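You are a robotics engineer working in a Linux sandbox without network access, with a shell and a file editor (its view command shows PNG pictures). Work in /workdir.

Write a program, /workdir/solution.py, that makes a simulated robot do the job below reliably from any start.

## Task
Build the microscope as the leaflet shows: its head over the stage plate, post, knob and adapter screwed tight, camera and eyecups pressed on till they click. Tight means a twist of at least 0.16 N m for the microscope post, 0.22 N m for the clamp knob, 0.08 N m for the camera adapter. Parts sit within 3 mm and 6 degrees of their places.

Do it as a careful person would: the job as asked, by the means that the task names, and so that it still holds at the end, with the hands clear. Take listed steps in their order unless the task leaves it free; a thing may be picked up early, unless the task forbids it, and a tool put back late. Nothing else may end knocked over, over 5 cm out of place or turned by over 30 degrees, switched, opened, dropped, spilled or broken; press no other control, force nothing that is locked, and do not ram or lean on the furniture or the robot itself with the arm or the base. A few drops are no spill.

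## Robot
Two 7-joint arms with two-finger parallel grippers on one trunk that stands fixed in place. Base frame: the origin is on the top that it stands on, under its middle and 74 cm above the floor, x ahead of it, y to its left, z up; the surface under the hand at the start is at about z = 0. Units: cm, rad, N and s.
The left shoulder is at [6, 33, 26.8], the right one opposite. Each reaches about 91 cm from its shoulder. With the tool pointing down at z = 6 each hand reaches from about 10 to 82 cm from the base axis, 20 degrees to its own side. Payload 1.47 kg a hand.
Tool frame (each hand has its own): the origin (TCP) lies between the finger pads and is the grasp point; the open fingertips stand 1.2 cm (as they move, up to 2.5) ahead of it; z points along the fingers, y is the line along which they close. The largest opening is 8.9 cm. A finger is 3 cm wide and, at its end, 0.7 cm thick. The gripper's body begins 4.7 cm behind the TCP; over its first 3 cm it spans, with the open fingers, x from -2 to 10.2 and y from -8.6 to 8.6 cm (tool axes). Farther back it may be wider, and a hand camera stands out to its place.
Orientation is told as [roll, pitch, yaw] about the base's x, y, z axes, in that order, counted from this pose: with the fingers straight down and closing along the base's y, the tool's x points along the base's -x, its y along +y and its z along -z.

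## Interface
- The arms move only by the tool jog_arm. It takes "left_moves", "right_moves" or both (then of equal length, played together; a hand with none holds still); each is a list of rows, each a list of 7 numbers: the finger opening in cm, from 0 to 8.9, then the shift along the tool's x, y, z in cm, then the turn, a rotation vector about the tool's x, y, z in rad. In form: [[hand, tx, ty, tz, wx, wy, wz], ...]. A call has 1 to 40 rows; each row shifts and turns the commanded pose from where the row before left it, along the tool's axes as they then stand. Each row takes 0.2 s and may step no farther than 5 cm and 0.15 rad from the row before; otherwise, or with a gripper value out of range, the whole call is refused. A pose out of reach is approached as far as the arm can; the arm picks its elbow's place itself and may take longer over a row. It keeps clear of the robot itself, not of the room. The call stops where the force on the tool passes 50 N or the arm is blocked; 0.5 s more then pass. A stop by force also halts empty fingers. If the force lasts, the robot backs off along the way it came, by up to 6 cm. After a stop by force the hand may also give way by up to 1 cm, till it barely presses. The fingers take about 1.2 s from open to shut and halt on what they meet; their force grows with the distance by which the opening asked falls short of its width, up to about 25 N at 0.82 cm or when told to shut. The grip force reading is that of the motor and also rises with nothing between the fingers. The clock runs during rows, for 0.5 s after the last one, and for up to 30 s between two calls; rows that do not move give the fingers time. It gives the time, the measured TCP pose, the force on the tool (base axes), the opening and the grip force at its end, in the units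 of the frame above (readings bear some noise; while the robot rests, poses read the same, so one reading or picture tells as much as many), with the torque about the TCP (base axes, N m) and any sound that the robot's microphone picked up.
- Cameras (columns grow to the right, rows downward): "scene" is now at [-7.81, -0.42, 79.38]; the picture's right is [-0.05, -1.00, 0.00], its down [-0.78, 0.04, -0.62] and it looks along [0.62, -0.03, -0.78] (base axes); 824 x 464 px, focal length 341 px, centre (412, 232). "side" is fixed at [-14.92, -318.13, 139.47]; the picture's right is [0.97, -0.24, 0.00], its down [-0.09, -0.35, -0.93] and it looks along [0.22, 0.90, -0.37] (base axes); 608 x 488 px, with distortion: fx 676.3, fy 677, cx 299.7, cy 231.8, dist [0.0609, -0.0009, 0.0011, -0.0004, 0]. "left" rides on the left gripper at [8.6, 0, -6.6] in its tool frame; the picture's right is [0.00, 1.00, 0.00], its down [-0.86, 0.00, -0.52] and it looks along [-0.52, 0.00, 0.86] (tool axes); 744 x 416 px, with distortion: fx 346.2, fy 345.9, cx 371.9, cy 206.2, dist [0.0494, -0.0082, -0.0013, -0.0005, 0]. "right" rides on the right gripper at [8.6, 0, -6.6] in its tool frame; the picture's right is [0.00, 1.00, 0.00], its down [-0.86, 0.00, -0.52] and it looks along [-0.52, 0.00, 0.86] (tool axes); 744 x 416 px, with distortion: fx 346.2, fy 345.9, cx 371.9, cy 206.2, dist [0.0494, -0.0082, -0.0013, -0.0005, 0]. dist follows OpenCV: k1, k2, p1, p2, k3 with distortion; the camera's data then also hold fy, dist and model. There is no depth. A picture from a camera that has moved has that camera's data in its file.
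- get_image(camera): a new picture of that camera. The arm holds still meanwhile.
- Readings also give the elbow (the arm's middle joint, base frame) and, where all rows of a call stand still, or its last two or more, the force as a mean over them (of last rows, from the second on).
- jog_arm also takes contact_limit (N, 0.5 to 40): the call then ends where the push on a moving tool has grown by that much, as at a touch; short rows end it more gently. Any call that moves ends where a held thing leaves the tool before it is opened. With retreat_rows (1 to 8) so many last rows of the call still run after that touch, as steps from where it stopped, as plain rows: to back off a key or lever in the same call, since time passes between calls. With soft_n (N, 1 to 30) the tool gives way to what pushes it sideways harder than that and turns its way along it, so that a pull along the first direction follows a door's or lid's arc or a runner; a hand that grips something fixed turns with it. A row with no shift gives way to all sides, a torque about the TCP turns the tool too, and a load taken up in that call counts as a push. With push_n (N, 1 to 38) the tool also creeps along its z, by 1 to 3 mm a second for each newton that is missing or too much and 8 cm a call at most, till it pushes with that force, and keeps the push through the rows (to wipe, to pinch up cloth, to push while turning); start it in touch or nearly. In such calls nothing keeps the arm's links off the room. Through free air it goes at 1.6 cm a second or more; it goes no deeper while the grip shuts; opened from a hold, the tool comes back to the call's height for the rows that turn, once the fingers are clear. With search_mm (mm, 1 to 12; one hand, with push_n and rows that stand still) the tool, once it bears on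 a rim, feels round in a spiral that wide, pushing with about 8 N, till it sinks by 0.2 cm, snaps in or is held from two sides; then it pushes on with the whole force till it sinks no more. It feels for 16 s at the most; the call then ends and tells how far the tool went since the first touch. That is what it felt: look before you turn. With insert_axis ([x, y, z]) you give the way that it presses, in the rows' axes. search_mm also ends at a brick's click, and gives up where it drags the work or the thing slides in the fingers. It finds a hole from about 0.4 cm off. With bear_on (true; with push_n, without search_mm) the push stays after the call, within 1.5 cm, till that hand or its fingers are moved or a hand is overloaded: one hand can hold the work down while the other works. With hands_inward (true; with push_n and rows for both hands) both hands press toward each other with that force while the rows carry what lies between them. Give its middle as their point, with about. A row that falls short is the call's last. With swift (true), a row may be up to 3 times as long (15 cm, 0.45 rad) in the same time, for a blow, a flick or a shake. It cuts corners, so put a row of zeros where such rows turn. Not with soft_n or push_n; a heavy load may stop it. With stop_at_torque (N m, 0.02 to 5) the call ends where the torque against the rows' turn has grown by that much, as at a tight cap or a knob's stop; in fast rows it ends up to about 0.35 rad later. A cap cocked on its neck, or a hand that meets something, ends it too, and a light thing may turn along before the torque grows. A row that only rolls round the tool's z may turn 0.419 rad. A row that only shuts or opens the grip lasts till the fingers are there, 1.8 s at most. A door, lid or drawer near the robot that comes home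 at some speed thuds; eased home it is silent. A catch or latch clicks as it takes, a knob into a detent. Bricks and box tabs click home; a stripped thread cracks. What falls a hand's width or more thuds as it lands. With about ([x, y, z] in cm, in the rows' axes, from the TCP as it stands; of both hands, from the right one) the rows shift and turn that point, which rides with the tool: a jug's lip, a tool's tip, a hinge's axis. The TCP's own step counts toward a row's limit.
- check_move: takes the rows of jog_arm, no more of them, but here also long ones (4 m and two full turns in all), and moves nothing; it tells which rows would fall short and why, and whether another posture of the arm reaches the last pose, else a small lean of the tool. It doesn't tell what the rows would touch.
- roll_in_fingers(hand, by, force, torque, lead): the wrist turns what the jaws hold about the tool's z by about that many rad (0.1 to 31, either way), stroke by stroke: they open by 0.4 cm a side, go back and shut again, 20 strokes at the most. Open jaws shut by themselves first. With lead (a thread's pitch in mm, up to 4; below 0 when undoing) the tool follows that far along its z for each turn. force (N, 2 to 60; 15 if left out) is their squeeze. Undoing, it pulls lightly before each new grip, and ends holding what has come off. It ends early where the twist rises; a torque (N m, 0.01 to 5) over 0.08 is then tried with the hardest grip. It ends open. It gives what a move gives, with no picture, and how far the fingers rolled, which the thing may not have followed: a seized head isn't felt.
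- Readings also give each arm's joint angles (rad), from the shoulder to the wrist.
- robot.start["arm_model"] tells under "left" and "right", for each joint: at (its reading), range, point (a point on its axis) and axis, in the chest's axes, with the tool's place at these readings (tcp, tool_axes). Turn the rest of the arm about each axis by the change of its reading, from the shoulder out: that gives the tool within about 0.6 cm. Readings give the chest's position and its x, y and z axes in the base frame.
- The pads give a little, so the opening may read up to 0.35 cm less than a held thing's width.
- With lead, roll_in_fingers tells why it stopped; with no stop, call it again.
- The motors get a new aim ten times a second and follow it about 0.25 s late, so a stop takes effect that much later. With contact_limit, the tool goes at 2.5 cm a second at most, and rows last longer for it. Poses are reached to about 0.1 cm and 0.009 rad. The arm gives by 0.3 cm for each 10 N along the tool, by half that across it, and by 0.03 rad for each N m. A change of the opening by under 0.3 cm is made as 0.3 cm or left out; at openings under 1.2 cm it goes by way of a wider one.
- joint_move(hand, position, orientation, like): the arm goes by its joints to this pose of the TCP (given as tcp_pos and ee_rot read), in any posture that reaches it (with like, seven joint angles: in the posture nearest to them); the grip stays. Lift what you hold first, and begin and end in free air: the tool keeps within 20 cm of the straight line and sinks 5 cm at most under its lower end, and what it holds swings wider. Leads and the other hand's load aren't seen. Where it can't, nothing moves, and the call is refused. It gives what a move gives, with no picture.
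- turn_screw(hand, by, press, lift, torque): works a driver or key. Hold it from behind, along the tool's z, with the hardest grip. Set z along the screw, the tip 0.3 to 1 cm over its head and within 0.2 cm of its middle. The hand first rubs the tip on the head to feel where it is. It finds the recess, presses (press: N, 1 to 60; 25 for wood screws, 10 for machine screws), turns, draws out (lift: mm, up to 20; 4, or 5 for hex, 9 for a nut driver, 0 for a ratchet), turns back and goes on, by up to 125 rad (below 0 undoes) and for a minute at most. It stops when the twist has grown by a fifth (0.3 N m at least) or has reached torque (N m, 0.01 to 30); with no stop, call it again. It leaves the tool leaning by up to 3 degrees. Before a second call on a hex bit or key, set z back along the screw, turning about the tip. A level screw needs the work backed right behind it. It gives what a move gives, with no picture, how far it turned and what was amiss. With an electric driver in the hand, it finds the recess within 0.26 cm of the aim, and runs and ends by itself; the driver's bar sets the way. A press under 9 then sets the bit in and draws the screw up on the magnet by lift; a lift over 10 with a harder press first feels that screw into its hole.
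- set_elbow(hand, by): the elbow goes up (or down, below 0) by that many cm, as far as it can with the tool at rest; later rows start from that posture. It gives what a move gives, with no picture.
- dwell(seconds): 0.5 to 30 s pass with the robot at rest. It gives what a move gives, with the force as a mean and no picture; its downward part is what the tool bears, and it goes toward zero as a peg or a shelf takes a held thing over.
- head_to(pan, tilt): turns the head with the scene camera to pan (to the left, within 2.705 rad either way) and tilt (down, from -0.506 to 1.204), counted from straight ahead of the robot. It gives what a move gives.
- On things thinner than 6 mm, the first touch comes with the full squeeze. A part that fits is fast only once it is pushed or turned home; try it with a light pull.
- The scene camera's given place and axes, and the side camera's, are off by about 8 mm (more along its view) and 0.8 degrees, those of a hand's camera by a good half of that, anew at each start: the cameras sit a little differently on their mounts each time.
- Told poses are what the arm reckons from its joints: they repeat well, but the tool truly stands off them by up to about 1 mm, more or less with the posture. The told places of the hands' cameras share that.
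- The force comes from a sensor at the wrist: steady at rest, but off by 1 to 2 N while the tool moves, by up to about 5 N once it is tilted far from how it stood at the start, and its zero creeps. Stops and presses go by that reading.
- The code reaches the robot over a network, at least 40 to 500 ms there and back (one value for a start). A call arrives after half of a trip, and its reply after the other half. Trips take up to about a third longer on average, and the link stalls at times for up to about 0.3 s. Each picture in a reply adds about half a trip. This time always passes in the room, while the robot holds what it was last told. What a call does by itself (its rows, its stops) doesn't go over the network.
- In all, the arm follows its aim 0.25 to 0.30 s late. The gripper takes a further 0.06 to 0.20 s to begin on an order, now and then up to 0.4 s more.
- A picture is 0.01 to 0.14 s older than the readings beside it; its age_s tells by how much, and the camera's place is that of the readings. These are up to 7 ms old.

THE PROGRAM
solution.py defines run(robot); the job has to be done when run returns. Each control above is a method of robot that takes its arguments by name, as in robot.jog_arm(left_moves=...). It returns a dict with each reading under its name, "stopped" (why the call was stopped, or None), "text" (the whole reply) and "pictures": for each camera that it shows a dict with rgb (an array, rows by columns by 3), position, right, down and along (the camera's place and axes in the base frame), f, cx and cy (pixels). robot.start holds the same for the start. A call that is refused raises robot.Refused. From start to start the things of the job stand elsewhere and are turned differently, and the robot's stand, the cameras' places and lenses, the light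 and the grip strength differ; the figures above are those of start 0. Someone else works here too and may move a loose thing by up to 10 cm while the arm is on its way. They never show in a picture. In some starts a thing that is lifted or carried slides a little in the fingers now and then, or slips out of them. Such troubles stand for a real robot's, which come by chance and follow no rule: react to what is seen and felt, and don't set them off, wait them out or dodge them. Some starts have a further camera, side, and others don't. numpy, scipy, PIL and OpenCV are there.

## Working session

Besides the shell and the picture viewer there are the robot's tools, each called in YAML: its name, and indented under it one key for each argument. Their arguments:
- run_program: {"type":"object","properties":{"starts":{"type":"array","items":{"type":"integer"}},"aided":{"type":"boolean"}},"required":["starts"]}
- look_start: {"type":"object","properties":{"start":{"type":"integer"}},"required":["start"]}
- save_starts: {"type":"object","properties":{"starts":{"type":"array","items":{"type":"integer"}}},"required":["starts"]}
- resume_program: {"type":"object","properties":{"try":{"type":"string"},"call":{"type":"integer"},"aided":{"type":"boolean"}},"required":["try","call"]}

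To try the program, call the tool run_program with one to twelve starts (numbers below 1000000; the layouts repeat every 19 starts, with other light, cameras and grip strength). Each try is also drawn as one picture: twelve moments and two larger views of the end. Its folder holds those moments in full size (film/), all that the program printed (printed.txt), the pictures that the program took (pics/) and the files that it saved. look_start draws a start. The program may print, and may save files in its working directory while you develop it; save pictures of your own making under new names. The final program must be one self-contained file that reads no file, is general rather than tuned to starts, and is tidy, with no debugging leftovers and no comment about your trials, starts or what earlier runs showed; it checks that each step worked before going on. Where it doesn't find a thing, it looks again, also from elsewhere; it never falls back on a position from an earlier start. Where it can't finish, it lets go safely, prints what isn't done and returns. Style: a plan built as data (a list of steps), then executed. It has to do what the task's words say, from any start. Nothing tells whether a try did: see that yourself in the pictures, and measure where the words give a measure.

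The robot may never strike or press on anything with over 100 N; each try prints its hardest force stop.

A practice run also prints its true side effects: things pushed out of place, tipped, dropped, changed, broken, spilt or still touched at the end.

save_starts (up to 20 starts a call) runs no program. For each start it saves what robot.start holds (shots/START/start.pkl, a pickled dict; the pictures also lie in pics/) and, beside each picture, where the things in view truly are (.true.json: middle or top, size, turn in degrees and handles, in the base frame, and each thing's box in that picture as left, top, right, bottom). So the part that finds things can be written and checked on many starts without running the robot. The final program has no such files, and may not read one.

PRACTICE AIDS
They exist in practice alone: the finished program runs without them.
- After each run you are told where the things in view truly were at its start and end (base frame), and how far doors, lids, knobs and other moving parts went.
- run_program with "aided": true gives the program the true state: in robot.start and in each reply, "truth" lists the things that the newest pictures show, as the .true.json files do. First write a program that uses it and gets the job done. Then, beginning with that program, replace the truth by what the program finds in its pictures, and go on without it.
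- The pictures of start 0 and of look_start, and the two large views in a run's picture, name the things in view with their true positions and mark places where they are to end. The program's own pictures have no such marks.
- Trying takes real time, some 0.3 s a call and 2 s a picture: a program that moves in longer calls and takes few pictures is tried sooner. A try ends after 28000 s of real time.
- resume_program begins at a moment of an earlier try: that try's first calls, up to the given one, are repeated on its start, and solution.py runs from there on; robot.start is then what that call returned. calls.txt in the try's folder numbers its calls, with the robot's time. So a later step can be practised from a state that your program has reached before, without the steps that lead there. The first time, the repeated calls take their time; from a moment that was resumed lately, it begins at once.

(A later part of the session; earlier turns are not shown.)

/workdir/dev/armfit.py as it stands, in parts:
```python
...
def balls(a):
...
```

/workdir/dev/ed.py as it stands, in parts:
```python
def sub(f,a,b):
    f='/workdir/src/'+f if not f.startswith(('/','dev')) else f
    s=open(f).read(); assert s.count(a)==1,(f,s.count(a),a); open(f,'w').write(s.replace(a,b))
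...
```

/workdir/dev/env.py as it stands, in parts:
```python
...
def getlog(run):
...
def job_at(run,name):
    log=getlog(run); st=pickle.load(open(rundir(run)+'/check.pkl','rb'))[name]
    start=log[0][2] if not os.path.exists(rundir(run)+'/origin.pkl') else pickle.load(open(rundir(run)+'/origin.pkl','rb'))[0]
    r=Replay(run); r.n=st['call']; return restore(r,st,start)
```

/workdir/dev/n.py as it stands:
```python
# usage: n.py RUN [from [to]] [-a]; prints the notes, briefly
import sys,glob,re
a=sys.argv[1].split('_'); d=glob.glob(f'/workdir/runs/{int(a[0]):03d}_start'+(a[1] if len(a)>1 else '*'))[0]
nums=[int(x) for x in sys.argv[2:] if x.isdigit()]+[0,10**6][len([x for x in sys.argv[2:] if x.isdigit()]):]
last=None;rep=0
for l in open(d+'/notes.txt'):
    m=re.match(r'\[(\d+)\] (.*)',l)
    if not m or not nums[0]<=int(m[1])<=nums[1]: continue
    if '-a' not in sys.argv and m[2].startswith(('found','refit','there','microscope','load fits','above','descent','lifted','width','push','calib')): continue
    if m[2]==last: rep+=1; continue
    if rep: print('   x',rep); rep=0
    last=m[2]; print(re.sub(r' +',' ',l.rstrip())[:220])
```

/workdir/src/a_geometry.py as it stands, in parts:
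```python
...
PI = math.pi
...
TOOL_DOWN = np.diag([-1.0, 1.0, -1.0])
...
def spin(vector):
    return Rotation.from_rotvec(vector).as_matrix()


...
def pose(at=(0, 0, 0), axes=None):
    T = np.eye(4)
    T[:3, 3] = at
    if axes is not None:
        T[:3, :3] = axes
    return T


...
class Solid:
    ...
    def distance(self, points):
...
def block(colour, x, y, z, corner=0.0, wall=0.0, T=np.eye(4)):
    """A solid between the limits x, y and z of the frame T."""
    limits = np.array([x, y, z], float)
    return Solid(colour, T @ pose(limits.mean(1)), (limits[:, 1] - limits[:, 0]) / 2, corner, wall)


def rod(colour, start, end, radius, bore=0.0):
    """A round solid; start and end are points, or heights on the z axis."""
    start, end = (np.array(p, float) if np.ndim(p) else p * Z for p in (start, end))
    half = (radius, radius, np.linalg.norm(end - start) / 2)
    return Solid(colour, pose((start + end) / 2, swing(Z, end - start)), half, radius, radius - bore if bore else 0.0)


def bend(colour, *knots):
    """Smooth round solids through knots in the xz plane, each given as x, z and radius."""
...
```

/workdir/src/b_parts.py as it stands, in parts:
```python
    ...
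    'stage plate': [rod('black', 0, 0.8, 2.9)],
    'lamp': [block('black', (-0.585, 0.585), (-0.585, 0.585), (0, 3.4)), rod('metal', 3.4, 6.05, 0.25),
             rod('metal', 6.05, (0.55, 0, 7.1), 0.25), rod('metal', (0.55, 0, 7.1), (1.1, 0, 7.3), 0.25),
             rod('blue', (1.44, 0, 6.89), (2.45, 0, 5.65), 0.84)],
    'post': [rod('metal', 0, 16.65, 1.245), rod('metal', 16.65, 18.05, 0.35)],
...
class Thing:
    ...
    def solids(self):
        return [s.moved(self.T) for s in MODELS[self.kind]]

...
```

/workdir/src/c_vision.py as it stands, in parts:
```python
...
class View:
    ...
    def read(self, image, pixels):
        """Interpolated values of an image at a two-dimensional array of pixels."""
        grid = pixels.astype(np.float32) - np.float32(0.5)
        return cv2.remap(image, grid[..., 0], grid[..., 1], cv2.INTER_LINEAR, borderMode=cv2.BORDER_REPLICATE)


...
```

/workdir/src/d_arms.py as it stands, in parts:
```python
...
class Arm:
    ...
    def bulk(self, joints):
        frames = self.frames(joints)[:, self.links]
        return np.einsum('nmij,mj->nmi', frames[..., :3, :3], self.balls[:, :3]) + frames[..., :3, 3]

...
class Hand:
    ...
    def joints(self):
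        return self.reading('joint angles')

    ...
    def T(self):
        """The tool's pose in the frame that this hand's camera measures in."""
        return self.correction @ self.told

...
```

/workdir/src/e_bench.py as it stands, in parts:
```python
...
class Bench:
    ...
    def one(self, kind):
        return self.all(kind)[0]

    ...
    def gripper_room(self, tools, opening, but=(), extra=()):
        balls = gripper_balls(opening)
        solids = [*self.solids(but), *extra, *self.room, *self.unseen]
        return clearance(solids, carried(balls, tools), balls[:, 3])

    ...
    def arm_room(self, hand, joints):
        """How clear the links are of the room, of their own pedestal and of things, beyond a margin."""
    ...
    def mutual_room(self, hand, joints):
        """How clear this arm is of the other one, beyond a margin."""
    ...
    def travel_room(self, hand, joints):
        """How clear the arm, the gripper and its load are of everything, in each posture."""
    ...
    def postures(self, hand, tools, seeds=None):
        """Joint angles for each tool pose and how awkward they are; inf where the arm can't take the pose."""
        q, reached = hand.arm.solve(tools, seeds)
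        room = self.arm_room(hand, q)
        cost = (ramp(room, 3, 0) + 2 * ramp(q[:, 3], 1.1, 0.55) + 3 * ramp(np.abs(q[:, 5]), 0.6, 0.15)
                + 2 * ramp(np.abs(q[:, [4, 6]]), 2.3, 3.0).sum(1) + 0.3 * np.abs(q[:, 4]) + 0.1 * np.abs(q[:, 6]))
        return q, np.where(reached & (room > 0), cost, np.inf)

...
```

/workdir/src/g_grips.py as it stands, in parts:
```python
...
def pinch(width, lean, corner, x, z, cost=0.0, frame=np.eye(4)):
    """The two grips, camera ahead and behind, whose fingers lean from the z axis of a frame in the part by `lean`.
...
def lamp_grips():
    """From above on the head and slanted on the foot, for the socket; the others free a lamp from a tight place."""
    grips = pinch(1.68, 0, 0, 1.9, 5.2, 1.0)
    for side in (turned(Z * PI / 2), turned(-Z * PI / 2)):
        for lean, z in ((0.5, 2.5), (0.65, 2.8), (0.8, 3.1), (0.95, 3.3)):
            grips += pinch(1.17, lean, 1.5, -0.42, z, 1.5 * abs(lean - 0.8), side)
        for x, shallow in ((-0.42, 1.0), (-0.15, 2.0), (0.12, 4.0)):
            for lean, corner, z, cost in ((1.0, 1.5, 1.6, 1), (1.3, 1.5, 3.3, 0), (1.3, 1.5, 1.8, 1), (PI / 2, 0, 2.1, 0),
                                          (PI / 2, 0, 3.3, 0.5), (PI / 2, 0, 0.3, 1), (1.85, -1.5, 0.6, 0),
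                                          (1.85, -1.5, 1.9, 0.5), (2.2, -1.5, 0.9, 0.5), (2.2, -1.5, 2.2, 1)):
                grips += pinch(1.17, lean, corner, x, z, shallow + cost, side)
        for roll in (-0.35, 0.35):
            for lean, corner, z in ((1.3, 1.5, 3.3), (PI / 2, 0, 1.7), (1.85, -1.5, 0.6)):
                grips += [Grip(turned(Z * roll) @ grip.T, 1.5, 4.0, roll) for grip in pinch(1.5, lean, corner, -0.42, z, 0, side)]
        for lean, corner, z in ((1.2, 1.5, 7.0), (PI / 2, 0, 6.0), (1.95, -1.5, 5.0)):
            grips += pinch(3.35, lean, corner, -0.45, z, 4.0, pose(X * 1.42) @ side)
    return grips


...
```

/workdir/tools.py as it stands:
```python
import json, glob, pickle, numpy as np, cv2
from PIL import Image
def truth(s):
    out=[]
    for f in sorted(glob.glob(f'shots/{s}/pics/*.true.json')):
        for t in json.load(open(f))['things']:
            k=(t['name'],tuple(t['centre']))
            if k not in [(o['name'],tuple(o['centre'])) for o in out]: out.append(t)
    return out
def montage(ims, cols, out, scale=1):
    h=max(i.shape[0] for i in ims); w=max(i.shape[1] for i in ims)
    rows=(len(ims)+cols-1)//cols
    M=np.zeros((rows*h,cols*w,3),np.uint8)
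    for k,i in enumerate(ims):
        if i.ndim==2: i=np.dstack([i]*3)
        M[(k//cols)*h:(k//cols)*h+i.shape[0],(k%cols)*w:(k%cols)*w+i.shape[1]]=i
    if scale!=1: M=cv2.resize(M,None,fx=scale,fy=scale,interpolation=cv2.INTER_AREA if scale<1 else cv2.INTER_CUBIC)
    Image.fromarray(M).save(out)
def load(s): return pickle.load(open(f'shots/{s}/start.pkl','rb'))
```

```bash
cd /workdir; cat src/j_job.py; cat dev/rec.py dev/env.py dev/resume.py build.py
```

```text
# ---------------------------------------------------------------- doing the job

THREAD_PITCH = 0.15
TIGHT = 'rose to the torque asked for'


class Job:
    """Carries the parts and joins them."""

    def __init__(self, robot):
        readings = dict(robot.start)
        self.hands = [Hand(robot, side, readings) for side in ('left', 'right')]
        self.bench = Bench(self.hands)
        self.lookout = Lookout(self.bench)

    # ---- carrying

    def come_near(self, hand, thing, T, grip, width, lead):
        """Takes a hand to where its straight way to a part's pose T begins; returns the variant of T that it chose."""
        poses = alike(thing.kind, T)
        [result] = access(self.bench, [hand], poses @ grip, width, lead, [thing])
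        joints = result.shut_joints if hand.load else result.open_joints
        cost = result.cost + 0.1 * np.abs(joints - hand.joints).sum(1)
        for index in np.argsort(cost)[:4]:
            if np.isfinite(cost[index]):
                hand.loose_opening = result.opening[index]
                if not hand.load:
                    hand.set_opening(hand.loose_opening)
                if self.bench.travel(hand, joints[index]):
                    return poses[index]
        raise Trouble(f'the {hand.side} hand finds no way with the {thing.kind}')

    def grasp(self, hand, thing, grip, views):
        """Grips a part that the views show, unless it has been moved meanwhile."""
        wary = len(thing.failed) < 3
        thing.T = self.come_near(hand, thing, thing.T, grip.T, grip.width, way_out(thing))
        view = hand.look()
        if wary and self.lookout.is_gone(thing, view):
            raise Trouble(f'the {thing.kind} is not where it was')
        self.lookout.refit(thing, [view, view, views[-1]])
        tool = thing.T @ grip.T
        if not hand.move(backed(tool, 3.5), stride=1.0, contact_limit=6):
            hand.move(tool, stride=0.5, contact_limit=6)
        miss = (inverse(tool) @ hand.T)[:3, 3]
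        note('descent', (hand.readings['stopped'] or '')[:20], miss, hand.reading('wrist_force'))
        if np.linalg.norm(miss) < 0.5 and not (wary and self.lookout.is_gone(thing, hand.look())):
            hand.set_opening(0)
            note('width', hand.width, grip.width, hand.reading('wrist_force'), hand.reading('gripper_force'))
            if -0.6 - GIVE.get(thing.kind, 0) < hand.width - grip.width < 0.6:
                hand.load, hand.grip = thing, grip.held @ pose(miss * (1, 0, 1))
                hand.load_width, hand.least_width = grip.width, hand.width - 0.6 - GIVE.get(thing.kind, 0) * bool(thing.sunk)
                return
        self.back_off(hand)
        raise Trouble(f'the fingers missed the {thing.kind}')

    def lift(self, hand):
        """Lifts the gripped part clear; tells whether it came."""
        stopped = hand.move(shifted(hand.T, way_out(hand.load)), stride=0.8, contact_limit=12)
        note('lifted', stopped, hand.width, hand.reading('wrist_force'))
        if not stopped:
            hand.load.sunk = 0.0
        return not stopped

    def back_off(self, hand):
        hand.set_opening(hand.loose_opening)
        hand.move(backed(hand.T, APPROACH), stride=1.2)

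    def release(self, hand, sunk=0.0):
        thing, hand.load = hand.load, None
        thing.T, thing.sunk = hand.T @ inverse(hand.grip), sunk
        self.back_off(hand)

    def put_down(self, hand, T):
        thing = hand.load
        T = self.come_near(hand, thing, T, hand.grip, hand.load_width, LIFT * Z)
        if thing.kind not in GIVE:
            self.lookout.refit_load(hand, hand.look())
        if not hand.move(shifted(T, 0.6 * Z) @ hand.grip, stride=1.0, contact_limit=4):
            hand.move(shifted(T, -0.3 * Z) @ hand.grip, stride=0.1, contact_limit=2.5)
        hand.press(-Z, 1.5)
        note('put down', (hand.T @ inverse(hand.grip) - T)[:3, 3], hand.reading('wrist_force'))
        self.release(hand)
        thing.T = T

    def set_aside(self, hand):
        """Puts the held part down at the handiest free place."""
        bench, thing = self.bench, hand.load
        poses, cramped = free_poses(bench, thing, 30)
        costs = grip_costs(bench, thing.kind, poses, LIFT * Z, [Grip(hand.grip, hand.load_width, 0)], [thing])
        self.put_down(hand, poses[np.argmin(costs[0, self.hands.index(hand)] + cramped)])

    # ---- joining

    def lower(self, hand, step, goal):
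        """Lets the held part down along the axis of its seat until it bears; tells whether it has gone in."""
        axis = goal[:3, 2]

        def height():
            return (inverse(goal) @ hand.T @ inverse(hand.grip))[2, 3] - step.catch

        near = np.clip((step.depth - step.catch) / 2, 0.25, 0.45)
        hand.move(shifted(goal, axis * (step.depth + 0.4)) @ hand.grip, stride=0.5, contact_limit=4)
        rep('above', hand, goal)
        for _ in range(2):
            deep = shifted(hand.T, -axis * (height() + step.catch))
            hand.move(deep, stride=0.2 if step.depth < 5 else 0.5, contact_limit=4, soft_n=1.5)
            hand.press(-axis, 3)
            rep('press', hand, goal)
            if height() < near:
                return height() > -1.0
            found = hand.press(-axis, 8, search_mm=4) or ''
            rep('search', hand, goal)
            if 'snap' in hand.sounds or height() < (near + 0.4 if 'sank' in found else near):
                return True
            if 'sank' not in found:
                break
        return False

    def screw(self, hand, step):
        """Turns the part between the fingers until it is tight; tells whether it is."""
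        thing, hand.load = hand.load, None
        left, tight = 2 * PI * step.catch / THREAD_PITCH + 25, False
        try:
            while left > 0 and not tight:
                reply = hand.call('roll_in_fingers', hand=hand.side, by=31, force=25, torque=1.4 * step.torque,
                                  lead=10 * THREAD_PITCH)
                note('roll', reply.get('fingers rolled'), reply['stopped'], hand.sounds)
                left -= max(abs(reply.get('fingers rolled', 0)), 8)
                tight = TIGHT in (reply['stopped'] or '')
        finally:
            hand.load = thing
        return tight

    def click(self, hand, axis):
        """Presses the part harder and harder until it is heard to click; tells whether it did."""
        for force in (10, 14, 17, 20, 24, 30):
            if 'snap' in hand.sounds or 'click' in hand.sounds:
                break
            hand.press(-axis, force, 5)
            note('push', force, hand.reading('wrist_force'), hand.sounds)
        return 'snap' in hand.sounds or 'click' in hand.sounds

    def fasten(self, hand, step):
        """Makes the part in the seat fast as the step asks, and lets go of it."""
        fast = (self.screw(hand, step) if step.join == 'screw' else
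                self.click(hand, self.bench.seat_of(step)[:3, 2]) if step.join == 'click' else True)
        self.release(hand, step.depth)
        if not fast:
            raise Trouble(f'the {step.name} has not come fast')

    def insert(self, hand, step, T):
        """Brings the held part over the pose T in its seat and lets it down into it."""
        bench, thing, lead = self.bench, hand.load, T[:3, 2] * (step.depth + 1.5)
        variant = inverse(bench.seat_of(step)) @ self.come_near(hand, thing, T, hand.grip, hand.load_width, lead)
        checkpoint(self, step.name + ' hover')
        for _ in range(2):
            view = hand.look()
            self.lookout.refit_load(hand, view)
            held = Thing(thing.kind, view.tool @ inverse(hand.grip))
            self.lookout.refit_microscope([view], T[:3, 3] + lead, held.solids())
            goal, hand.sounds = bench.seat_of(step) @ variant, ''
            if self.lower(hand, step, goal):
                return
            rise = (shifted(goal, lead) @ hand.grip - hand.T)[:3, 3] @ goal[:3, 2]
            if hand.move(shifted(hand.T, rise * goal[:3, 2]), stride=0.5, contact_limit=12):
                return
        raise Trouble(f'the {step.name} does not go in')

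    # ---- a whole step

    def recover(self, hand):
        """Frees a hand after a trouble: it sets its part aside, or looks for it if it has lost it."""
        thing = hand.load
        if thing is None:
            return
        hand.load = None
        hand.jog(hand.still(6))
        if hand.width > 0.3:
            hand.load, hand.least_width = thing, 0.3
            self.set_aside(hand)
        else:
            thing.T = hand.T @ inverse(hand.grip)
            hand.move(shifted(hand.T, 4 * Z), stride=1.0, contact_limit=8)
            hand.set_opening(WIDE_OPEN)
            self.lookout.find_again(thing, hand)

    def carry(self, step, leg, views):
        """Takes a part along one leg of its way."""
        hand, thing = leg.hand, leg.thing
        self.bench.give_way_to(hand)
        self.grasp(hand, thing, leg.grip, views)
        hand.sounds = ''
        if not self.lift(hand):
            if not (leg.in_seat and thing.sunk):
                self.release(hand, thing.sunk)
                raise Trouble(f'the {thing.kind} does not come free')
        elif leg.in_seat:
            self.insert(hand, step, leg.T)
        else:
            return self.put_down(hand, leg.T)
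        self.fasten(hand, step)

    def bring(self, step):
        """Brings a part into its seat, leg by leg, and makes it fast there; returns the last leg."""
        bench, examined, reason = self.bench, {}, 'it needs too many new grips'
        things = bench.loose(step.kind)
        for _ in range(30):
            try:
                for hand in self.hands:
                    self.recover(hand)
                things = [thing for thing in things if thing.sunk] or things
                goal = bench.seat_of(step)
                leg = next_leg(bench, things, goal, goal[:3, 2] * (step.depth + 1.5), step.join == 'screw')
                note('leg', leg.thing.kind, leg.cost, *((leg.hand.side, GRIPS[leg.thing.kind].index(leg.grip), leg.T[:3, 3], leg.in_seat) if leg.hand else ()))
                if leg.cost == np.inf:
                    unsure = [thing for thing in things if all(thing is not seen for _, seen in examined)]
                    if not unsure:
                        reason = 'the fingers find no way to it'
                        break
                    leg = Leg(np.inf, unsure[0], min(self.hands, key=lambda h: -h.outward * unsure[0].T[1, 3]))
                if (leg.hand, leg.thing) not in examined:
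                    examined[leg.hand, leg.thing] = self.lookout.examine(leg.hand, leg.thing)
                    continue
                views, examined = examined[leg.hand, leg.thing], {}
                leg.thing.failed.append((leg.hand, leg.grip))
                self.carry(step, leg, views)
                leg.thing.failed.pop()
                if leg.T is goal:
                    return leg
                things = [leg.thing] if leg.thing in things and leg.cost > 0 else things
            except Trouble as trouble:
                note('TROUBLE', trouble, self.hands[0].readings['stopped'], [hand.sounds for hand in self.hands])
                examined, reason = {}, str(trouble)
        raise Trouble(reason)

    def confirm(self, step, hand, thing):
        """Looks at a part that has been let go in its seat; if it sits right, it joins the microscope."""
        bench = self.bench
        views = self.lookout.look_twice(hand, thing)
        self.lookout.refit_microscope(views, thing.middle())
        strength, shift, turn = self.lookout.seat_error(step, thing, views)
        if strength < SEEN:
            return False
        seat = bench.seat_of(step)
        thing.T = seat @ pose(shift, spin(turn))
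        limit = 0.025 if thing.kind == 'focus arm' else 0.07
        if step.join == 'set' and (np.linalg.norm(shift) > 0.28 or abs(turn[2]) > limit or np.linalg.norm(turn) > 0.09):
            return False
        thing.T, thing.built = seat @ pose(shift, spin(turn * Z)), True
        bench.built[step.name] = thing
        return True

    def install(self, step):
        for _ in range(4):
            leg = self.bring(step)
            if self.confirm(step, leg.hand, leg.thing):
                return
            note('TROUBLE not seated')
        raise Trouble('it does not sit right')

    def finish(self):
        """Lets go of what is still held, and takes both hands clear."""
        for hand in self.hands:
            try:
                if hand.load:
                    self.set_aside(hand)
            except Trouble:
                if hand.load:
                    hand.load = None
                    hand.move(shifted(hand.T, -hand.T[2, 3] * Z), stride=0.5, contact_limit=3)
                    self.back_off(hand)
        for hand in self.hands:
            self.bench.park(hand)


def run(robot):
    job = Job(robot)
    try:
        job.lookout.survey(robot.start['pictures']['scene'])
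        for step in PLAN:
            checkpoint(job, step.name)
            job.install(step)
    except Trouble as trouble:
        print(f'Stopped: {trouble}.')
    try:
        job.finish()
    except Trouble as trouble:
        print(f'The hands are not clear: {trouble}.')
    undone = [step.name for step in PLAN if step.name not in job.bench.built]
    print(f'Not done: {", ".join(undone)}.' if undone else 'The microscope is built.')
import pickle as _pickle, time as _time, traceback as _tb
_REC=[None]; _CHECK={}; _NOTES=[]
np.set_printoptions(precision=2,suppress=True,linewidth=200)
def _fmt(a):
    if isinstance(a,(float,np.floating)): return '%.2f'%a
    return str(a).replace('\n',' / ')
def note(*a):
    _NOTES.append('[%d] '%(len(_REC[0].log)-1)+' '.join(_fmt(x) for x in a))
def rep(tag,hand,goal):
    note(tag,(hand.readings['stopped'] or '')[30:130],(inverse(goal)@hand.T@inverse(hand.grip))[:3,3],hand.reading('wrist_force'),hand.width,hand.sounds)
def checkpoint(job,name):
    ix={id(t):i for i,t in enumerate(job.bench.things)}
    _CHECK[name]=dict(call=len(_REC[0].log)-1,things=[(t.kind,t.T.copy(),t.built,t.sunk) for t in job.bench.things],built={k:ix[id(t)] for k,t in job.bench.built.items()},
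        hands=[dict(mount=h.mount,white=h.white,correction=h.correction,opening=h.opening,loose_opening=h.loose_opening,least_width=h.least_width,load_width=h.load_width,grip=h.grip,load=ix.get(id(h.load))) for h in job.hands],readings={k:v for k,v in job.hands[0].readings.items() if k!='pictures'})
    note('==',name,'t',job.hands[0].readings['t'])
def restore(robot,state,start):
    class R:
        def __getattr__(s,n): return getattr(robot,n)
    r=R(); r.start=start; job=Job(r); job.hands[0].readings.update(state['readings']); b=job.bench
    b.things=[Thing(*t) for t in state['things']]; b.built={k:b.things[i] for k,i in state['built'].items()}; b.set_room(pose(b.one('mat').T[:3,3]))
    for h,d in zip(job.hands,state['hands']):
        h.__dict__.update(d); h.load=None if d['load'] is None else b.things[d['load']]
    return job
class Recorder:
    """dev only: logs every call for offline replay"""
    def __init__(s, robot):
        s._r=robot; s.start=robot.start; s.Refused=robot.Refused; s.log=[('start',{},s._strip(robot.start))]
    def _strip(s,rep):
        rep=dict(rep)
        if rep.get('pictures'): rep['pictures']={c:{k:v for k,v in p.items() if k!='rgb'} for c,p in rep['pictures'].items()}
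        return rep
    def __getattr__(s,name):
        f=getattr(s._r,name)
        def call(**k):
            try: rep=f(**k)
            except s._r.Refused as e:
                s.log.append((name,k,str(e))); raise
            s.log.append((name,k,s._strip(rep)))
            if rep.get('heard'): note('HEARD',rep['heard'])
            if rep.get('stopped') and not any(w in rep['stopped'] for w in ('as was asked','torque asked','it sank')): note('STOP',name,rep['stopped'][:200])
            return rep
        return call
_run=run
def run(robot):
    r=_REC[0]=Recorder(robot)
    try: _run(r)
    except Exception: note(_tb.format_exc()[-500:]); print(_tb.format_exc()[-100:])
    finally:
        _pickle.dump(r.log,open('log.pkl','wb')); _pickle.dump(_CHECK,open('check.pkl','wb')); open('notes.txt','w').write('\n'.join(_NOTES)+'\n'); print('cpu %.0f'%_time.process_time())
import sys,glob,os; os.chdir('/workdir'); sys.path.insert(0,'/workdir'); sys.path.insert(0,'/workdir/dev')
from tools import *
for _f in sorted(glob.glob('src/*.py')): exec(compile(open(_f).read(),_f,'exec'))
np.set_printoptions(precision=2,suppress=True,linewidth=200)
def overlay(v,items,size=400,pad=14,centre=None):
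    O=[(Outline(v,S,T),T) for S,T in items]; pts=[o.locate(T)[0] for o,T in O if len(o.points)]
    if not pts: return np.zeros((size,size,3),np.uint8)
    at=np.vstack(pts)
    lo=np.maximum(at.min(0)-pad,0).astype(int); hi=np.minimum(at.max(0)+pad,v.size).astype(int); k=size/max(hi-lo)
    im=cv2.resize((255*(v.raw[lo[1]:hi[1],lo[0]:hi[0]]/255.)**0.6).astype(np.uint8),None,fx=k,fy=k,interpolation=cv2.INTER_CUBIC)
    for p in at: cv2.circle(im,tuple((((p-lo)*k-0.5)*16).astype(int)),12,(255,40,0),-1,cv2.LINE_AA,4)
    return im
def rundir(run):
    a=str(run).split('_'); return glob.glob(f'/workdir/runs/{int(a[0]):03d}_start'+(a[1] if len(a)>1 else '*'))[0]
def getlog(run):
    d=rundir(run); log=pickle.load(open(d+'/log.pkl','rb'))
    files=sorted(f for f in glob.glob(d+'/pics/*.png') if not os.path.basename(f).startswith('000_')); files.sort(key=lambda f:int(os.path.basename(f).split('_')[0])); k=0
    k=len(files)-sum(len(r['pictures']) for n,a,r in log[1:] if isinstance(r,dict) and r.get('pictures'))
    class Lazy(dict):
        def __missing__(s,key):
            if key=='rgb': return np.array(Image.open(s['file']).convert('RGB'))
            raise KeyError(key)
    for c,p in list((log[0][2].get('pictures') or {}).items()): log[0][2]['pictures'][c]=Lazy(p,file=f'{d}/pics/000_{c}.png')
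    for name,a,rep in log[1:]:
        if isinstance(rep,dict) and rep.get('pictures'):
            for c,p in list(rep['pictures'].items()):
                rep['pictures'][c]=Lazy(p,file=files[k]); assert files[k].endswith(c+'.png'),(files[k],c); k+=1
    return log
def start_of(run): return int(rundir(run).split('start')[-1])
class Replay:
    class Refused(Exception): pass
    class End(BaseException): pass
    def __init__(s,run,upto=None): s.log=getlog(run); s.start=s.log[0][2]; s.n=0; s.upto=upto or len(s.log)-1
    def __getattr__(s,name):
        def call(**k):
            s.n+=1
            if s.n>s.upto: raise s.End('end')
            nm,a,rep=s.log[s.n]
            if nm!=name: raise s.End(f'diverged at {s.n}: {name} vs {nm}')
            if isinstance(rep,str): raise s.Refused(rep)
            return rep
        return call
def pics_of(log): return [(i,a['camera'],rep['pictures'][a['camera']],rep) for i,(n,a,rep) in enumerate(log) if n=='get_image']

SURVEYS=['6_0']+[f'7_{s}' for s in range(20,31)]+[f'8_{s}' for s in range(32,38)]
NAMES={'stage plate':'stage plate','spot lamp':'lamp','spacer sleeve':'sleeve','focus arm':'focus arm','microscope head':'head','eyepiece':'eyepiece','microscope post':'post','clamp knob':'knob','eyecup':'eyecup','camera adapter':'adapter','microscope camera':'camera','microscope leaflet':'leaflet','microscope base':'base'}
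def survey_data(run):
    log=getlog(run); r=Replay(run); readings=dict(r.start); hands={s:Hand(r,s,readings) for s in('left','right')}; views={'left':[],'right':[]}
    tr=truth(start_of(run)%19); b=[t for t in tr if 'base' in t['name']][0]['centre']
    for i,c,p,rep in pics_of(log)[:14]:
        v=View(p); v.tool=v.told@inverse(CAMERA_MOUNT); v.screens=[s.moved(v.tool) for s in finger_solids(8.9)]; views[c].append(v)
    for c,h in hands.items():
        base,st=calibrate(h,views[c][:3],pose((b[0]+1,b[1]-1,0.7)))
        for v in views[c][3:]: v.set_mount(h.mount); v.set_white(h.white)
    return list(hands.values()),views,base,tr

exec(open('dev/rec.py').read().split('class Recorder')[0])
def note(*a): print(*[_fmt(x) for x in a])
def checkpoint(job,name): pass
def job_at(run,name):
    log=getlog(run); st=pickle.load(open(rundir(run)+'/check.pkl','rb'))[name]
    start=log[0][2] if not os.path.exists(rundir(run)+'/origin.pkl') else pickle.load(open(rundir(run)+'/origin.pkl','rb'))[0]
    r=Replay(run); r.n=st['call']; return restore(r,st,start)
# usage: python3 dev/resume.py RUN CHECKPOINT [main file]; builds a solution.py that goes on from that checkpoint
from env import *
import base64,subprocess,zlib
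run,name=sys.argv[1:3]; d=rundir(run)
state=pickle.load(open(d+'/check.pkl','rb'))[name]
start=pickle.load(open(d+'/log.pkl','rb'))[0][2]
if os.path.exists(d+'/origin.pkl'): start,offset=pickle.load(open(d+'/origin.pkl','rb'))
else: offset=0
log=pickle.load(open(d+'/log.pkl','rb'))
refused=sum(isinstance(r,str) for n,a,r in log[:state['call']+1])
call=state['call']+offset
blob=base64.b64encode(zlib.compress(pickle.dumps((state,{k:v for k,v in start.items() if k!='pictures'},call)))).decode()
body=open('dev/'+sys.argv[3]+'.py').read() if len(sys.argv)>3 else '''def go(job,name):
    for step in PLAN:
        if step.name not in job.bench.built:
            checkpoint(job,step.name); job.install(step)
    job.finish()
'''
open('dev/main_resume.py','w').write(f'''import base64,zlib,pickle
{body}
def run(robot):
    state,start,call=pickle.loads(zlib.decompress(base64.b64decode({blob!r})))
    pickle.dump((start,call),open('origin.pkl','wb'))
    go(restore(robot,state,start),{name!r})
''')
subprocess.run(['python3','build.py','main_resume','rec'])
print(os.path.basename(d),'call',call,'refused before',refused,'t',state['readings']['t'])
import sys,glob
s=''.join(open(f).read()+('\n' if i else '') for i,f in enumerate([]))
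parts=[open(f).read().strip('\n') for f in sorted(glob.glob('/workdir/src/*.py'))]
for a in sys.argv[1:]: parts.append(open('/workdir/dev/'+a+'.py').read().strip('\n'))
open('/workdir/solution.py','w').write('\n\n\n'.join(parts)+'\n')
compile(open('/workdir/solution.py').read(),'solution.py','exec')
```

```bash
cd /workdir; cat dev/ed.py; python3 - <<'E'
exec(open('dev/ed.py').read())
sub('src/b_parts.py',"""    'lamp': [block('black', (-0.585, 0.585), (-0.585, 0.585), (0, 3.4)), rod('metal', 3.4, 6.05, 0.25),
             rod('metal', 6.05, (0.55, 0, 7.1), 0.25), rod('metal', (0.55, 0, 7.1), (1.1, 0, 7.3), 0.25),
             rod('blue', (1.44, 0, 6.89), (2.45, 0, 5.65), 0.84)],""","""    'lamp': [block('black', (-0.585, 0.585), (-0.585, 0.585), (0, 3.4)),
             *bend('metal', (0, 3.4, 0.31), (0, 5.9, 0.31), (0.24, 6.6, 0.31), (0.62, 7.15, 0.31), (1.28, 7.09, 0.31)),
             *bend('blue', (1.18, 7.2, 0.51), (1.49, 6.81, 0.88), (2.42, 5.67, 0.88))],""")
sub('src/g_grips.py',"pinch(1.68, 0, 0, 1.9, 5.2, 1.0)","pinch(1.8, 0, 0, 1.9, 5.2, 1.0)")
E
python3 dev/n.py 19_38 | tail -90 | cut -c1-230 | head -70
```

```text
def sub(f,a,b):
    f='/workdir/src/'+f if not f.startswith(('/','dev')) else f
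    s=open(f).read(); assert s.count(a)==1,(f,s.count(a),a); open(f,'w').write(s.replace(a,b))
def between_(f,a,b,new):
    f='/workdir/src/'+f; s=open(f).read(); i=s.index(a); j=s.index(b,i) if b else len(s); open(f,'w').write(s[:i]+new+s[j:])
[33] == stage plate t 63.40
[33] leg stage plate 2.83 left 0 [52.17 -7.98 2.3 ] True
[38] leg stage plate 2.49 left 0 [52.17 -7.98 2.3 ] True
[48] == stage plate hover t 102.40
[49] load stage plate [0.03 0. 0.04] [ 0. -0.02 -0. ] sight 0.01 0.65
[52] press [-0.02 0.02 0.06] [-2. 1.9 3.2] 5.76
[58] seated stage plate [ 0.04 -0.06 0.01] [-1.01 -0.99 0. ] 0.68
[58] == left lamp t 116.30
[58] leg lamp 8.43 right 8 [52.16 -1.58 2.35] True
[64] leg lamp 8.90 right 8 [52.16 -1.58 2.35] True
[75] == left lamp hover t 165.40
[76] load lamp [ 0.27 0.11 -0.34] [-0. 0.03 0. ] sight -0.43 0.30
[79] press [-0.16 -0.08 1.4 ] [-0.5 -0.2 0.1] 1.22
[80] search [-0.15 0.11 0.48] [-1.1 3.1 1.3] 1.22
[82] load lamp [-0.03 -0.03 -0.04] [ 0. 0.02 -0. ] sight -0.05 0.40
[85] press [-0.14 0.03 1.74] [-2. -1. 3.7] 1.22
[86] search it sank and bears again, or is held from two sides; the commanded pose is now the measured one [-0.11 0.12 0.52] [-0.7 0.4 0.6] 1.22
[88] leg lamp 1.16 right 0 [52.02 -1.66 2.26] True
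[94] leg lamp 1.18 right 0 [52.02 -1.66 2.26] True
[103] == left lamp hover t 228.90
[104] load lamp [-0.03 -0.06 -0.04] [ 0.01 0.04 -0.01] sight -0.07 0.39
[107] press [-0.08 0.02 1.59] [-0.5 -0.3 2.9] 1.79
[108] search it sank and bears again, or is held from two sides; the commanded pose is now the measured one [-0.22 0.15 0.14] [-0.6 -0.1 0.7] 1.79
[114] seated left lamp [0.02 0.06 0.12] [-0.33 1.25 -1.52] 0.48
[114] == right lamp t 245.20
[114] leg lamp 14.32 right 53 [33.83 37.78 0.62] False
[118] leg lamp 14.05 right 53 [33.83 37.78 0.62] False
[124] TROUBLE the fingers missed the lamp None ['', '']
[124] leg lamp inf left 0 [ 52.04 -14.37 2.28] True
[128] leg lamp 15.27 right 67 [ 63.31 -49.24 0.62] False
[140] load lamp [-0.02 -0.01 -0.03] [0. 0. 0.] sight -0.05 0.48
[143] put down [ 0.08 -0.1 0.01] [-0.9 0.2 2.3]
[145] leg lamp 5.33 right 5 [ 52.04 -14.37 2.28] True
[149] leg lamp 5.03 right 5 [ 52.04 -14.37 2.28] True
[160] == right lamp hover t 348.90
[161] load lamp [-0.01 -0.06 -0.01] [-0. 0.02 0. ] sight 0.03 0.71
[164] press [-0.04 0.03 0.07] [-2.4 -1. 4.4] 1.22
[172] seated right lamp [-0.01 0. 0.07] [-0.59 3.01 0.76] 0.55
[172] == post t 366.90
[172] leg post 5.28 right 14 [ 38.05 -48.48 0. ] False
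[176] leg post 5.26 right 14 [ 38.05 -48.48 0. ] False
[180] TROUBLE the post is not where it was None ['', '']
[180] leg post 5.44 left 15 [57.58 20.51 0.7 ] False
[187] leg post 5.34 left 15 [57.58 20.51 0.7 ] False
[196] TROUBLE joint_move was refused: it found no way there; nothing moved None ['', '']Traceback (most recent call last):
  File "<stdin>", line 2, in <module>
  File "<string>", line 3, in sub
FileNotFoundError: [Errno 2] No such file or directory: '/workdir/src/src/b_parts.py'
```

```bash
cd /workdir; python3 dev/n.py 19_39 | cut -c1-230 | tail -50
```

```text
[107] leg lamp 8.03 right 33 [ 54.74 -21.18 0.62] False
[107] TROUBLE the left hand finds no way aside None ['', '']
[107] leg lamp 8.03 right 33 [ 54.74 -21.18 0.62] False
[107] TROUBLE the left hand finds no way aside None ['', '']
[107] leg lamp 8.03 right 33 [ 54.74 -21.18 0.62] False
[107] TROUBLE the left hand finds no way aside None ['', '']
[107] leg lamp 8.03 right 33 [ 54.74 -21.18 0.62] False
[107] TROUBLE the left hand finds no way aside None ['', '']
[107] leg lamp 8.03 right 33 [ 54.74 -21.18 0.62] False
[107] TROUBLE the left hand finds no way aside None ['', '']
[107] leg lamp 8.03 right 33 [ 54.74 -21.18 0.62] False
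[107] TROUBLE the left hand finds no way aside None ['', '']
[107] leg lamp 8.03 right 33 [ 54.74 -21.18 0.62] False
[107] TROUBLE the left hand finds no way aside None ['', '']
[107] leg lamp 8.03 right 33 [ 54.74 -21.18 0.62] False
[107] TROUBLE the left hand finds no way aside None ['', '']
[107] leg lamp 8.03 right 33 [ 54.74 -21.18 0.62] False
[107] TROUBLE the left hand finds no way aside None ['', '']
[107] leg lamp 8.03 right 33 [ 54.74 -21.18 0.62] False
[107] TROUBLE the left hand finds no way aside None ['', '']
[107] leg lamp 8.03 right 33 [ 54.74 -21.18 0.62] False
[107] TROUBLE the left hand finds no way aside None ['', '']
[107] leg lamp 8.03 right 33 [ 54.74 -21.18 0.62] False
[107] TROUBLE the left hand finds no way aside None ['', '']
[107] leg lamp 8.03 right 33 [ 54.74 -21.18 0.62] False
[107] TROUBLE the left hand finds no way aside None ['', '']
[107] leg lamp 8.03 right 33 [ 54.74 -21.18 0.62] False
[107] TROUBLE the left hand finds no way aside None ['', '']
[107] leg lamp 8.03 right 33 [ 54.74 -21.18 0.62] False
[107] TROUBLE the left hand finds no way aside None ['', '']
[107] leg lamp 8.03 right 33 [ 54.74 -21.18 0.62] False
[107] TROUBLE the left hand finds no way aside None ['', '']
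[107] leg lamp 8.03 right 33 [ 54.74 -21.18 0.62] False
[107] TROUBLE the left hand finds no way aside None ['', '']
[107] leg lamp 8.03 right 33 [ 54.74 -21.18 0.62] False
[107] TROUBLE the left hand finds no way aside None ['', '']
[107] leg lamp 8.03 right 33 [ 54.74 -21.18 0.62] False
[107] TROUBLE the left hand finds no way aside None ['', '']
[107] leg lamp 8.03 right 33 [ 54.74 -21.18 0.62] False
[107] TROUBLE the left hand finds no way aside None ['', '']
[107] leg lamp 8.03 right 33 [ 54.74 -21.18 0.62] False
[107] TROUBLE the left hand finds no way aside None ['', '']
[107] leg lamp 8.03 right 33 [ 54.74 -21.18 0.62] False
[107] TROUBLE the left hand finds no way aside None ['', '']
[107] leg lamp 8.03 right 33 [ 54.74 -21.18 0.62] False
[107] TROUBLE the left hand finds no way aside None ['', '']
[107] leg lamp 8.03 right 33 [ 54.74 -21.18 0.62] False
[107] TROUBLE the left hand finds no way aside None ['', '']
[107] leg lamp 8.03 right 33 [ 54.74 -21.18 0.62] False
[107] TROUBLE the left hand finds no way aside None ['', '']
```

```bash
cd /workdir; python3 - <<'E'
exec(open('dev/ed.py').read())
sub('b_parts.py',"""    'lamp': [block('black', (-0.585, 0.585), (-0.585, 0.585), (0, 3.4)), rod('metal', 3.4, 6.05, 0.25),
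             rod('metal', 6.05, (0.55, 0, 7.1), 0.25), rod('metal', (0.55, 0, 7.1), (1.1, 0, 7.3), 0.25),
             rod('blue', (1.44, 0, 6.89), (2.45, 0, 5.65), 0.84)],""","""    'lamp': [block('black', (-0.585, 0.585), (-0.585, 0.585), (0, 3.4)),
             *bend('metal', (0, 3.4, 0.31), (0, 5.9, 0.31), (0.24, 6.6, 0.31), (0.62, 7.15, 0.31), (1.28, 7.09, 0.31)),
             *bend('blue', (1.18, 7.2, 0.51), (1.49, 6.81, 0.88), (2.42, 5.67, 0.88))],""")
sub('g_grips.py',"pinch(1.68, 0, 0, 1.9, 5.2, 1.0)","pinch(1.8, 0, 0, 1.9, 5.2, 1.0)")
E
python3 dev/n.py 19_39 | cut -c1-230 | uniq | head -30
cat > dev/t12.py <<'E'
from env import *
job=job_at('19_39','right lamp'); b=job.bench; h=b.hands[0]
print(h.joints,h.T[:3,3],h.width, b.hands[1].T[:3,3])
q=h.joints[None]; tools=h.arm.tools(q)
print('grip',b.gripper_room(tools,h.width),'mutual',b.mutual_room(h,q),'arm',b.arm_room(h,q))
place=np.array([33.0, min(42.0, b.one('mat').T[1, 3] + 38),42.0]); print(place,b.one('mat').T[:3,3],b.one('leaflet').T[:3,3])
tools=np.array([pose(place, spin(Z * yaw) @ TOOL_DOWN) for yaw in np.arange(8) * PI / 4])
J,c=b.postures(h,tools); print(c); print(b.travel_room(h,J),b.mutual_room(h,J),b.arm_room(h,J),b.gripper_room(tools,h.width))
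E
python3 dev/t12.py
```

```text
[33] == stage plate t 53.80
[33] leg stage plate 3.65 left 0 [52.15 12.18 2.3 ] True
[38] leg stage plate 3.13 left 0 [52.15 12.18 2.3 ] True
[48] == stage plate hover t 90.00
[49] load stage plate [ 0.04 -0.02 0.05] [ 0.01 -0.02 0. ] sight 0.09 0.61
[52] press [ 0.03 -0.07 0.14] [-1. -0.2 3.9] 5.74
[58] seated stage plate [-0.03 0.03 -0.02] [ 1.03 -0.97 -0. ] 0.61
[58] == left lamp t 101.80
[58] leg lamp 10.85 left 33 [35.5 48.9 0.62] False
[65] leg lamp 11.00 left 33 [35.5 48.9 0.62] False
[77] load lamp [-0.03 -0.02 -0.04] [-0. 0.02 0.01] sight -0.03 0.67
[80] put down [0.14 0.05 0.13] [-0.8 -0.3 2.6]
[82] leg lamp 4.00 left 3 [52.1 18.56 2.31] True
[87] leg lamp 4.07 left 3 [52.1 18.56 2.31] True
[97] == left lamp hover t 189.30
[98] load lamp [0.03 0.04 0.03] [ 0.01 -0.01 -0.01] sight -0.01 0.61
[101] press [ 0.03 -0. 0.01] [-1.3 -0.5 4.7] 1.18
[107] seated left lamp [ 0.05 -0. 0.05] [-0.82 -0.19 -1.98] 0.55
[107] == right lamp t 201.80
[107] leg lamp 8.03 right 33 [ 54.74 -21.18 0.62] False
[107] TROUBLE the left hand finds no way aside None ['', '']
[107] leg lamp 8.03 right 33 [ 54.74 -21.18 0.62] False
[107] TROUBLE the left hand finds no way aside None ['', '']
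[107] leg lamp 8.03 right 33 [ 54.74 -21.18 0.62] False
[107] TROUBLE the left hand finds no way aside None ['', '']
[107] leg lamp 8.03 right 33 [ 54.74 -21.18 0.62] False
[107] TROUBLE the left hand finds no way aside None ['', '']
[107] leg lamp 8.03 right 33 [ 54.74 -21.18 0.62] False
[107] TROUBLE the left hand finds no way aside None ['', '']
[107] leg lamp 8.03 right 33 [ 54.74 -21.18 0.62] False
[ 0.52  0.64 -0.    1.32 -0.21  1.56 -0.49] [56.01 10.59 16.35] 2.59 [ 32.94 -50.    42.03]
grip [3.] mutual [31.74] arm [4.64]
[33. 42. 42.] [51.55 12.17  0.  ] [21.76  1.95  0.  ]
[2.64 2.22 1.06 0.98 0.91 0.92 1.   1.08]
[1.38 1.38 1.38 1.38 1.38 1.38 1.38 1.38] [32.99 32.99 32.99 32.99 32.99 32.99 32.99 32.99] [0.38 0.38 0.38 0.38 0.38 0.38 0.38 0.38] [3. 3. 3. 3. 3. 3. 3. 3.]
```

```bash
cd /workdir; cat >> dev/t12.py <<'E'
arm=h.arm; bulk=arm.bulk(J[4:5])[0]
for name,ss in [(t.kind,t.solids()) for t in b.things]+[('room%d'%i,[s]) for i,s in enumerate(b.room)]:
    d=np.min([s.distance(bulk)-arm.balls[:,3] for s in ss],0); d[arm.links==0]=99
    if d.min()<6: print(name,d.min(),arm.links[d.argmin()],bulk[d.argmin()])
print(J[4], arm.points)
for run in ['19_38']:
    log=getlog(run)
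    for i in range(188,198): print(i,log[i][0],{k:(np.round(v,2) if k!='hand' else v) for k,v in log[i][1].items() if 'moves' not in k and k!='camera'}, log[i][2] if isinstance(log[i][2],str) else (np.round(log[i][2]['left_joint angles'],2),log[i][2]['left_tcp_pos']))
E
python3 dev/t12.py | tail -22; grep -h "refused" runs/*/calls.txt | cut -c1-200 | sort | uniq -c | sort -rn | head
```

```text
[ 0.52  0.64 -0.    1.32 -0.21  1.56 -0.49] [56.01 10.59 16.35] 2.59 [ 32.94 -50.    42.03]
grip [3.] mutual [31.74] arm [4.64]
[33. 42. 42.] [51.55 12.17  0.  ] [21.76  1.95  0.  ]
[2.64 2.22 1.06 0.98 0.91 0.92 1.   1.08]
[1.38 1.38 1.38 1.38 1.38 1.38 1.38 1.38] [32.99 32.99 32.99 32.99 32.99 32.99 32.99 32.99] [0.38 0.38 0.38 0.38 0.38 0.38 0.38 0.38] [3. 3. 3. 3. 3. 3. 3. 3.]
leaflet 1.3794819132861065 1 [ 8.53 25.4  26.81]
[-0.32 -0.59  0.    2.02 -0.    1.71 -0.32] [[ 6.   32.99 26.81]
 [ 6.   32.99 26.81]
 [-7.8  29.28 52.39]
 [-3.81 31.6  54.88]
 [27.58 47.33 54.93]
 [27.58 47.33 54.93]
 [34.47 50.56 45.24]]
188 jog_arm {} (array([ 0.9 ,  0.12,  0.03,  2.17, -0.57,  0.88, -1.31]), [40.87, -0.75, 15.29])
189 joint_move {'hand': 'left', 'position': array([47.66,  3.07, 10.44]), 'orientation': array([ 0.28, -0.37, -0.11]), 'like': array([ 0.76,  0.27,  0.  ,  2.14, -0.7 ,  0.74, -1.91])} (array([ 0.76,  0.27, -0.  ,  2.14, -0.69,  0.74, -1.92]), [47.75, 3.13, 10.4])Traceback (most recent call last):
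  File "/workdir/dev/t12.py", line 16, in <module>
    for i in range(188,198): print(i,log[i][0],{k:(np.round(v,2) if k!='hand' else v) for k,v in log[i][1].items() if 'moves' not in k and k!='camera'}, log[i][2] if isinstance(log[i][2],str) else (np.round(log[i][2]['left_joint angles'],2),log[i][2]['left_tcp_pos']))
                                                                                                                                                                                                               ~~~~~~~~~^^^^^^^^^^^^^^^^^^^^^
KeyError: 'left_joint angles'
```

```bash
cd /workdir; cat > dev/t12.py <<'E'
from env import *
log=getlog('19_38')
for i in range(188,198):
    n,a,r=log[i]
    print(i,n,{k:(np.round(v,2) if k!='hand' else v) for k,v in a.items() if 'moves' not in k and k!='camera'}, r if isinstance(r,str) else (np.round(r.get('left_joint angles',0),2),r.get('left_tcp_pos'),r.get('left_ee_rot')))
import collections
c=collections.Counter()
for d in glob.glob('runs/*/log.pkl'):
    L=pickle.load(open(d,'rb'))
    for n,a,r in L:
        if n=='joint_move': c[(d if isinstance(r,str) else 'ok', r if isinstance(r,str) else r['stopped'])]+=1
print(c)
print(log[0][2]['arm_model']['left']['range'])
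E
python3 dev/t12.py
```

```text
188 jog_arm {} (array([ 0.9 ,  0.12,  0.03,  2.17, -0.57,  0.88, -1.31]), [40.87, -0.75, 15.29], [0.0, -0.431, 0.524])
189 joint_move {'hand': 'left', 'position': array([47.66,  3.07, 10.44]), 'orientation': array([ 0.28, -0.37, -0.11]), 'like': array([ 0.76,  0.27,  0.  ,  2.14, -0.7 ,  0.74, -1.91])} (array([ 0.76,  0.27, -0.  ,  2.14, -0.69,  0.74, -1.92]), [47.75, 3.13, 10.4], [0.279, -0.37, -0.108])
190 get_image {} (np.int64(0), None, None)
191 jog_arm {'contact_limit': np.int64(6)} (array([ 0.74,  0.35, -0.02,  2.13, -0.74,  0.67, -1.89]), [49.09, 3.96, 7.26], [0.283, -0.365, -0.108])
192 jog_arm {'contact_limit': np.int64(6)} (array([ 0.72,  0.43, -0.05,  2.11, -0.78,  0.59, -1.86]), [50.52, 4.82, 4.06], [0.276, -0.363, -0.105])
193 get_image {} (np.int64(0), None, None)
194 jog_arm {} (array([ 0.72,  0.43, -0.05,  2.11, -0.78,  0.59, -1.86]), [50.46, 4.73, 4.07], [0.274, -0.363, -0.105])
195 jog_arm {'contact_limit': np.int64(12)} (array([ 0.69,  0.32, -0.01,  2.11, -0.7 ,  0.69, -1.96]), [50.51, 4.79, 9.05], [0.274, -0.361, -0.103])
196 joint_move {'hand': 'left', 'position': array([53.36,  6.27, 12.26]), 'orientation': array([-0.59,  0.15,  1.29]), 'like': array([ 0.45,  0.2 , -0.  ,  2.43, -0.39, -0.1 , -0.97])} it found no way there; nothing moved
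197 jog_arm {} (array([ 0.7 ,  0.32, -0.01,  2.11, -0.7 ,  0.69, -1.96]), [50.51, 4.8, 9.03], [0.276, -0.362, -0.103])Traceback (most recent call last):
  File "/workdir/dev/t12.py", line 10, in <module>
    for n,a,r in L:
        ^^^^^
ValueError: too many values to unpack (expected 3)
```

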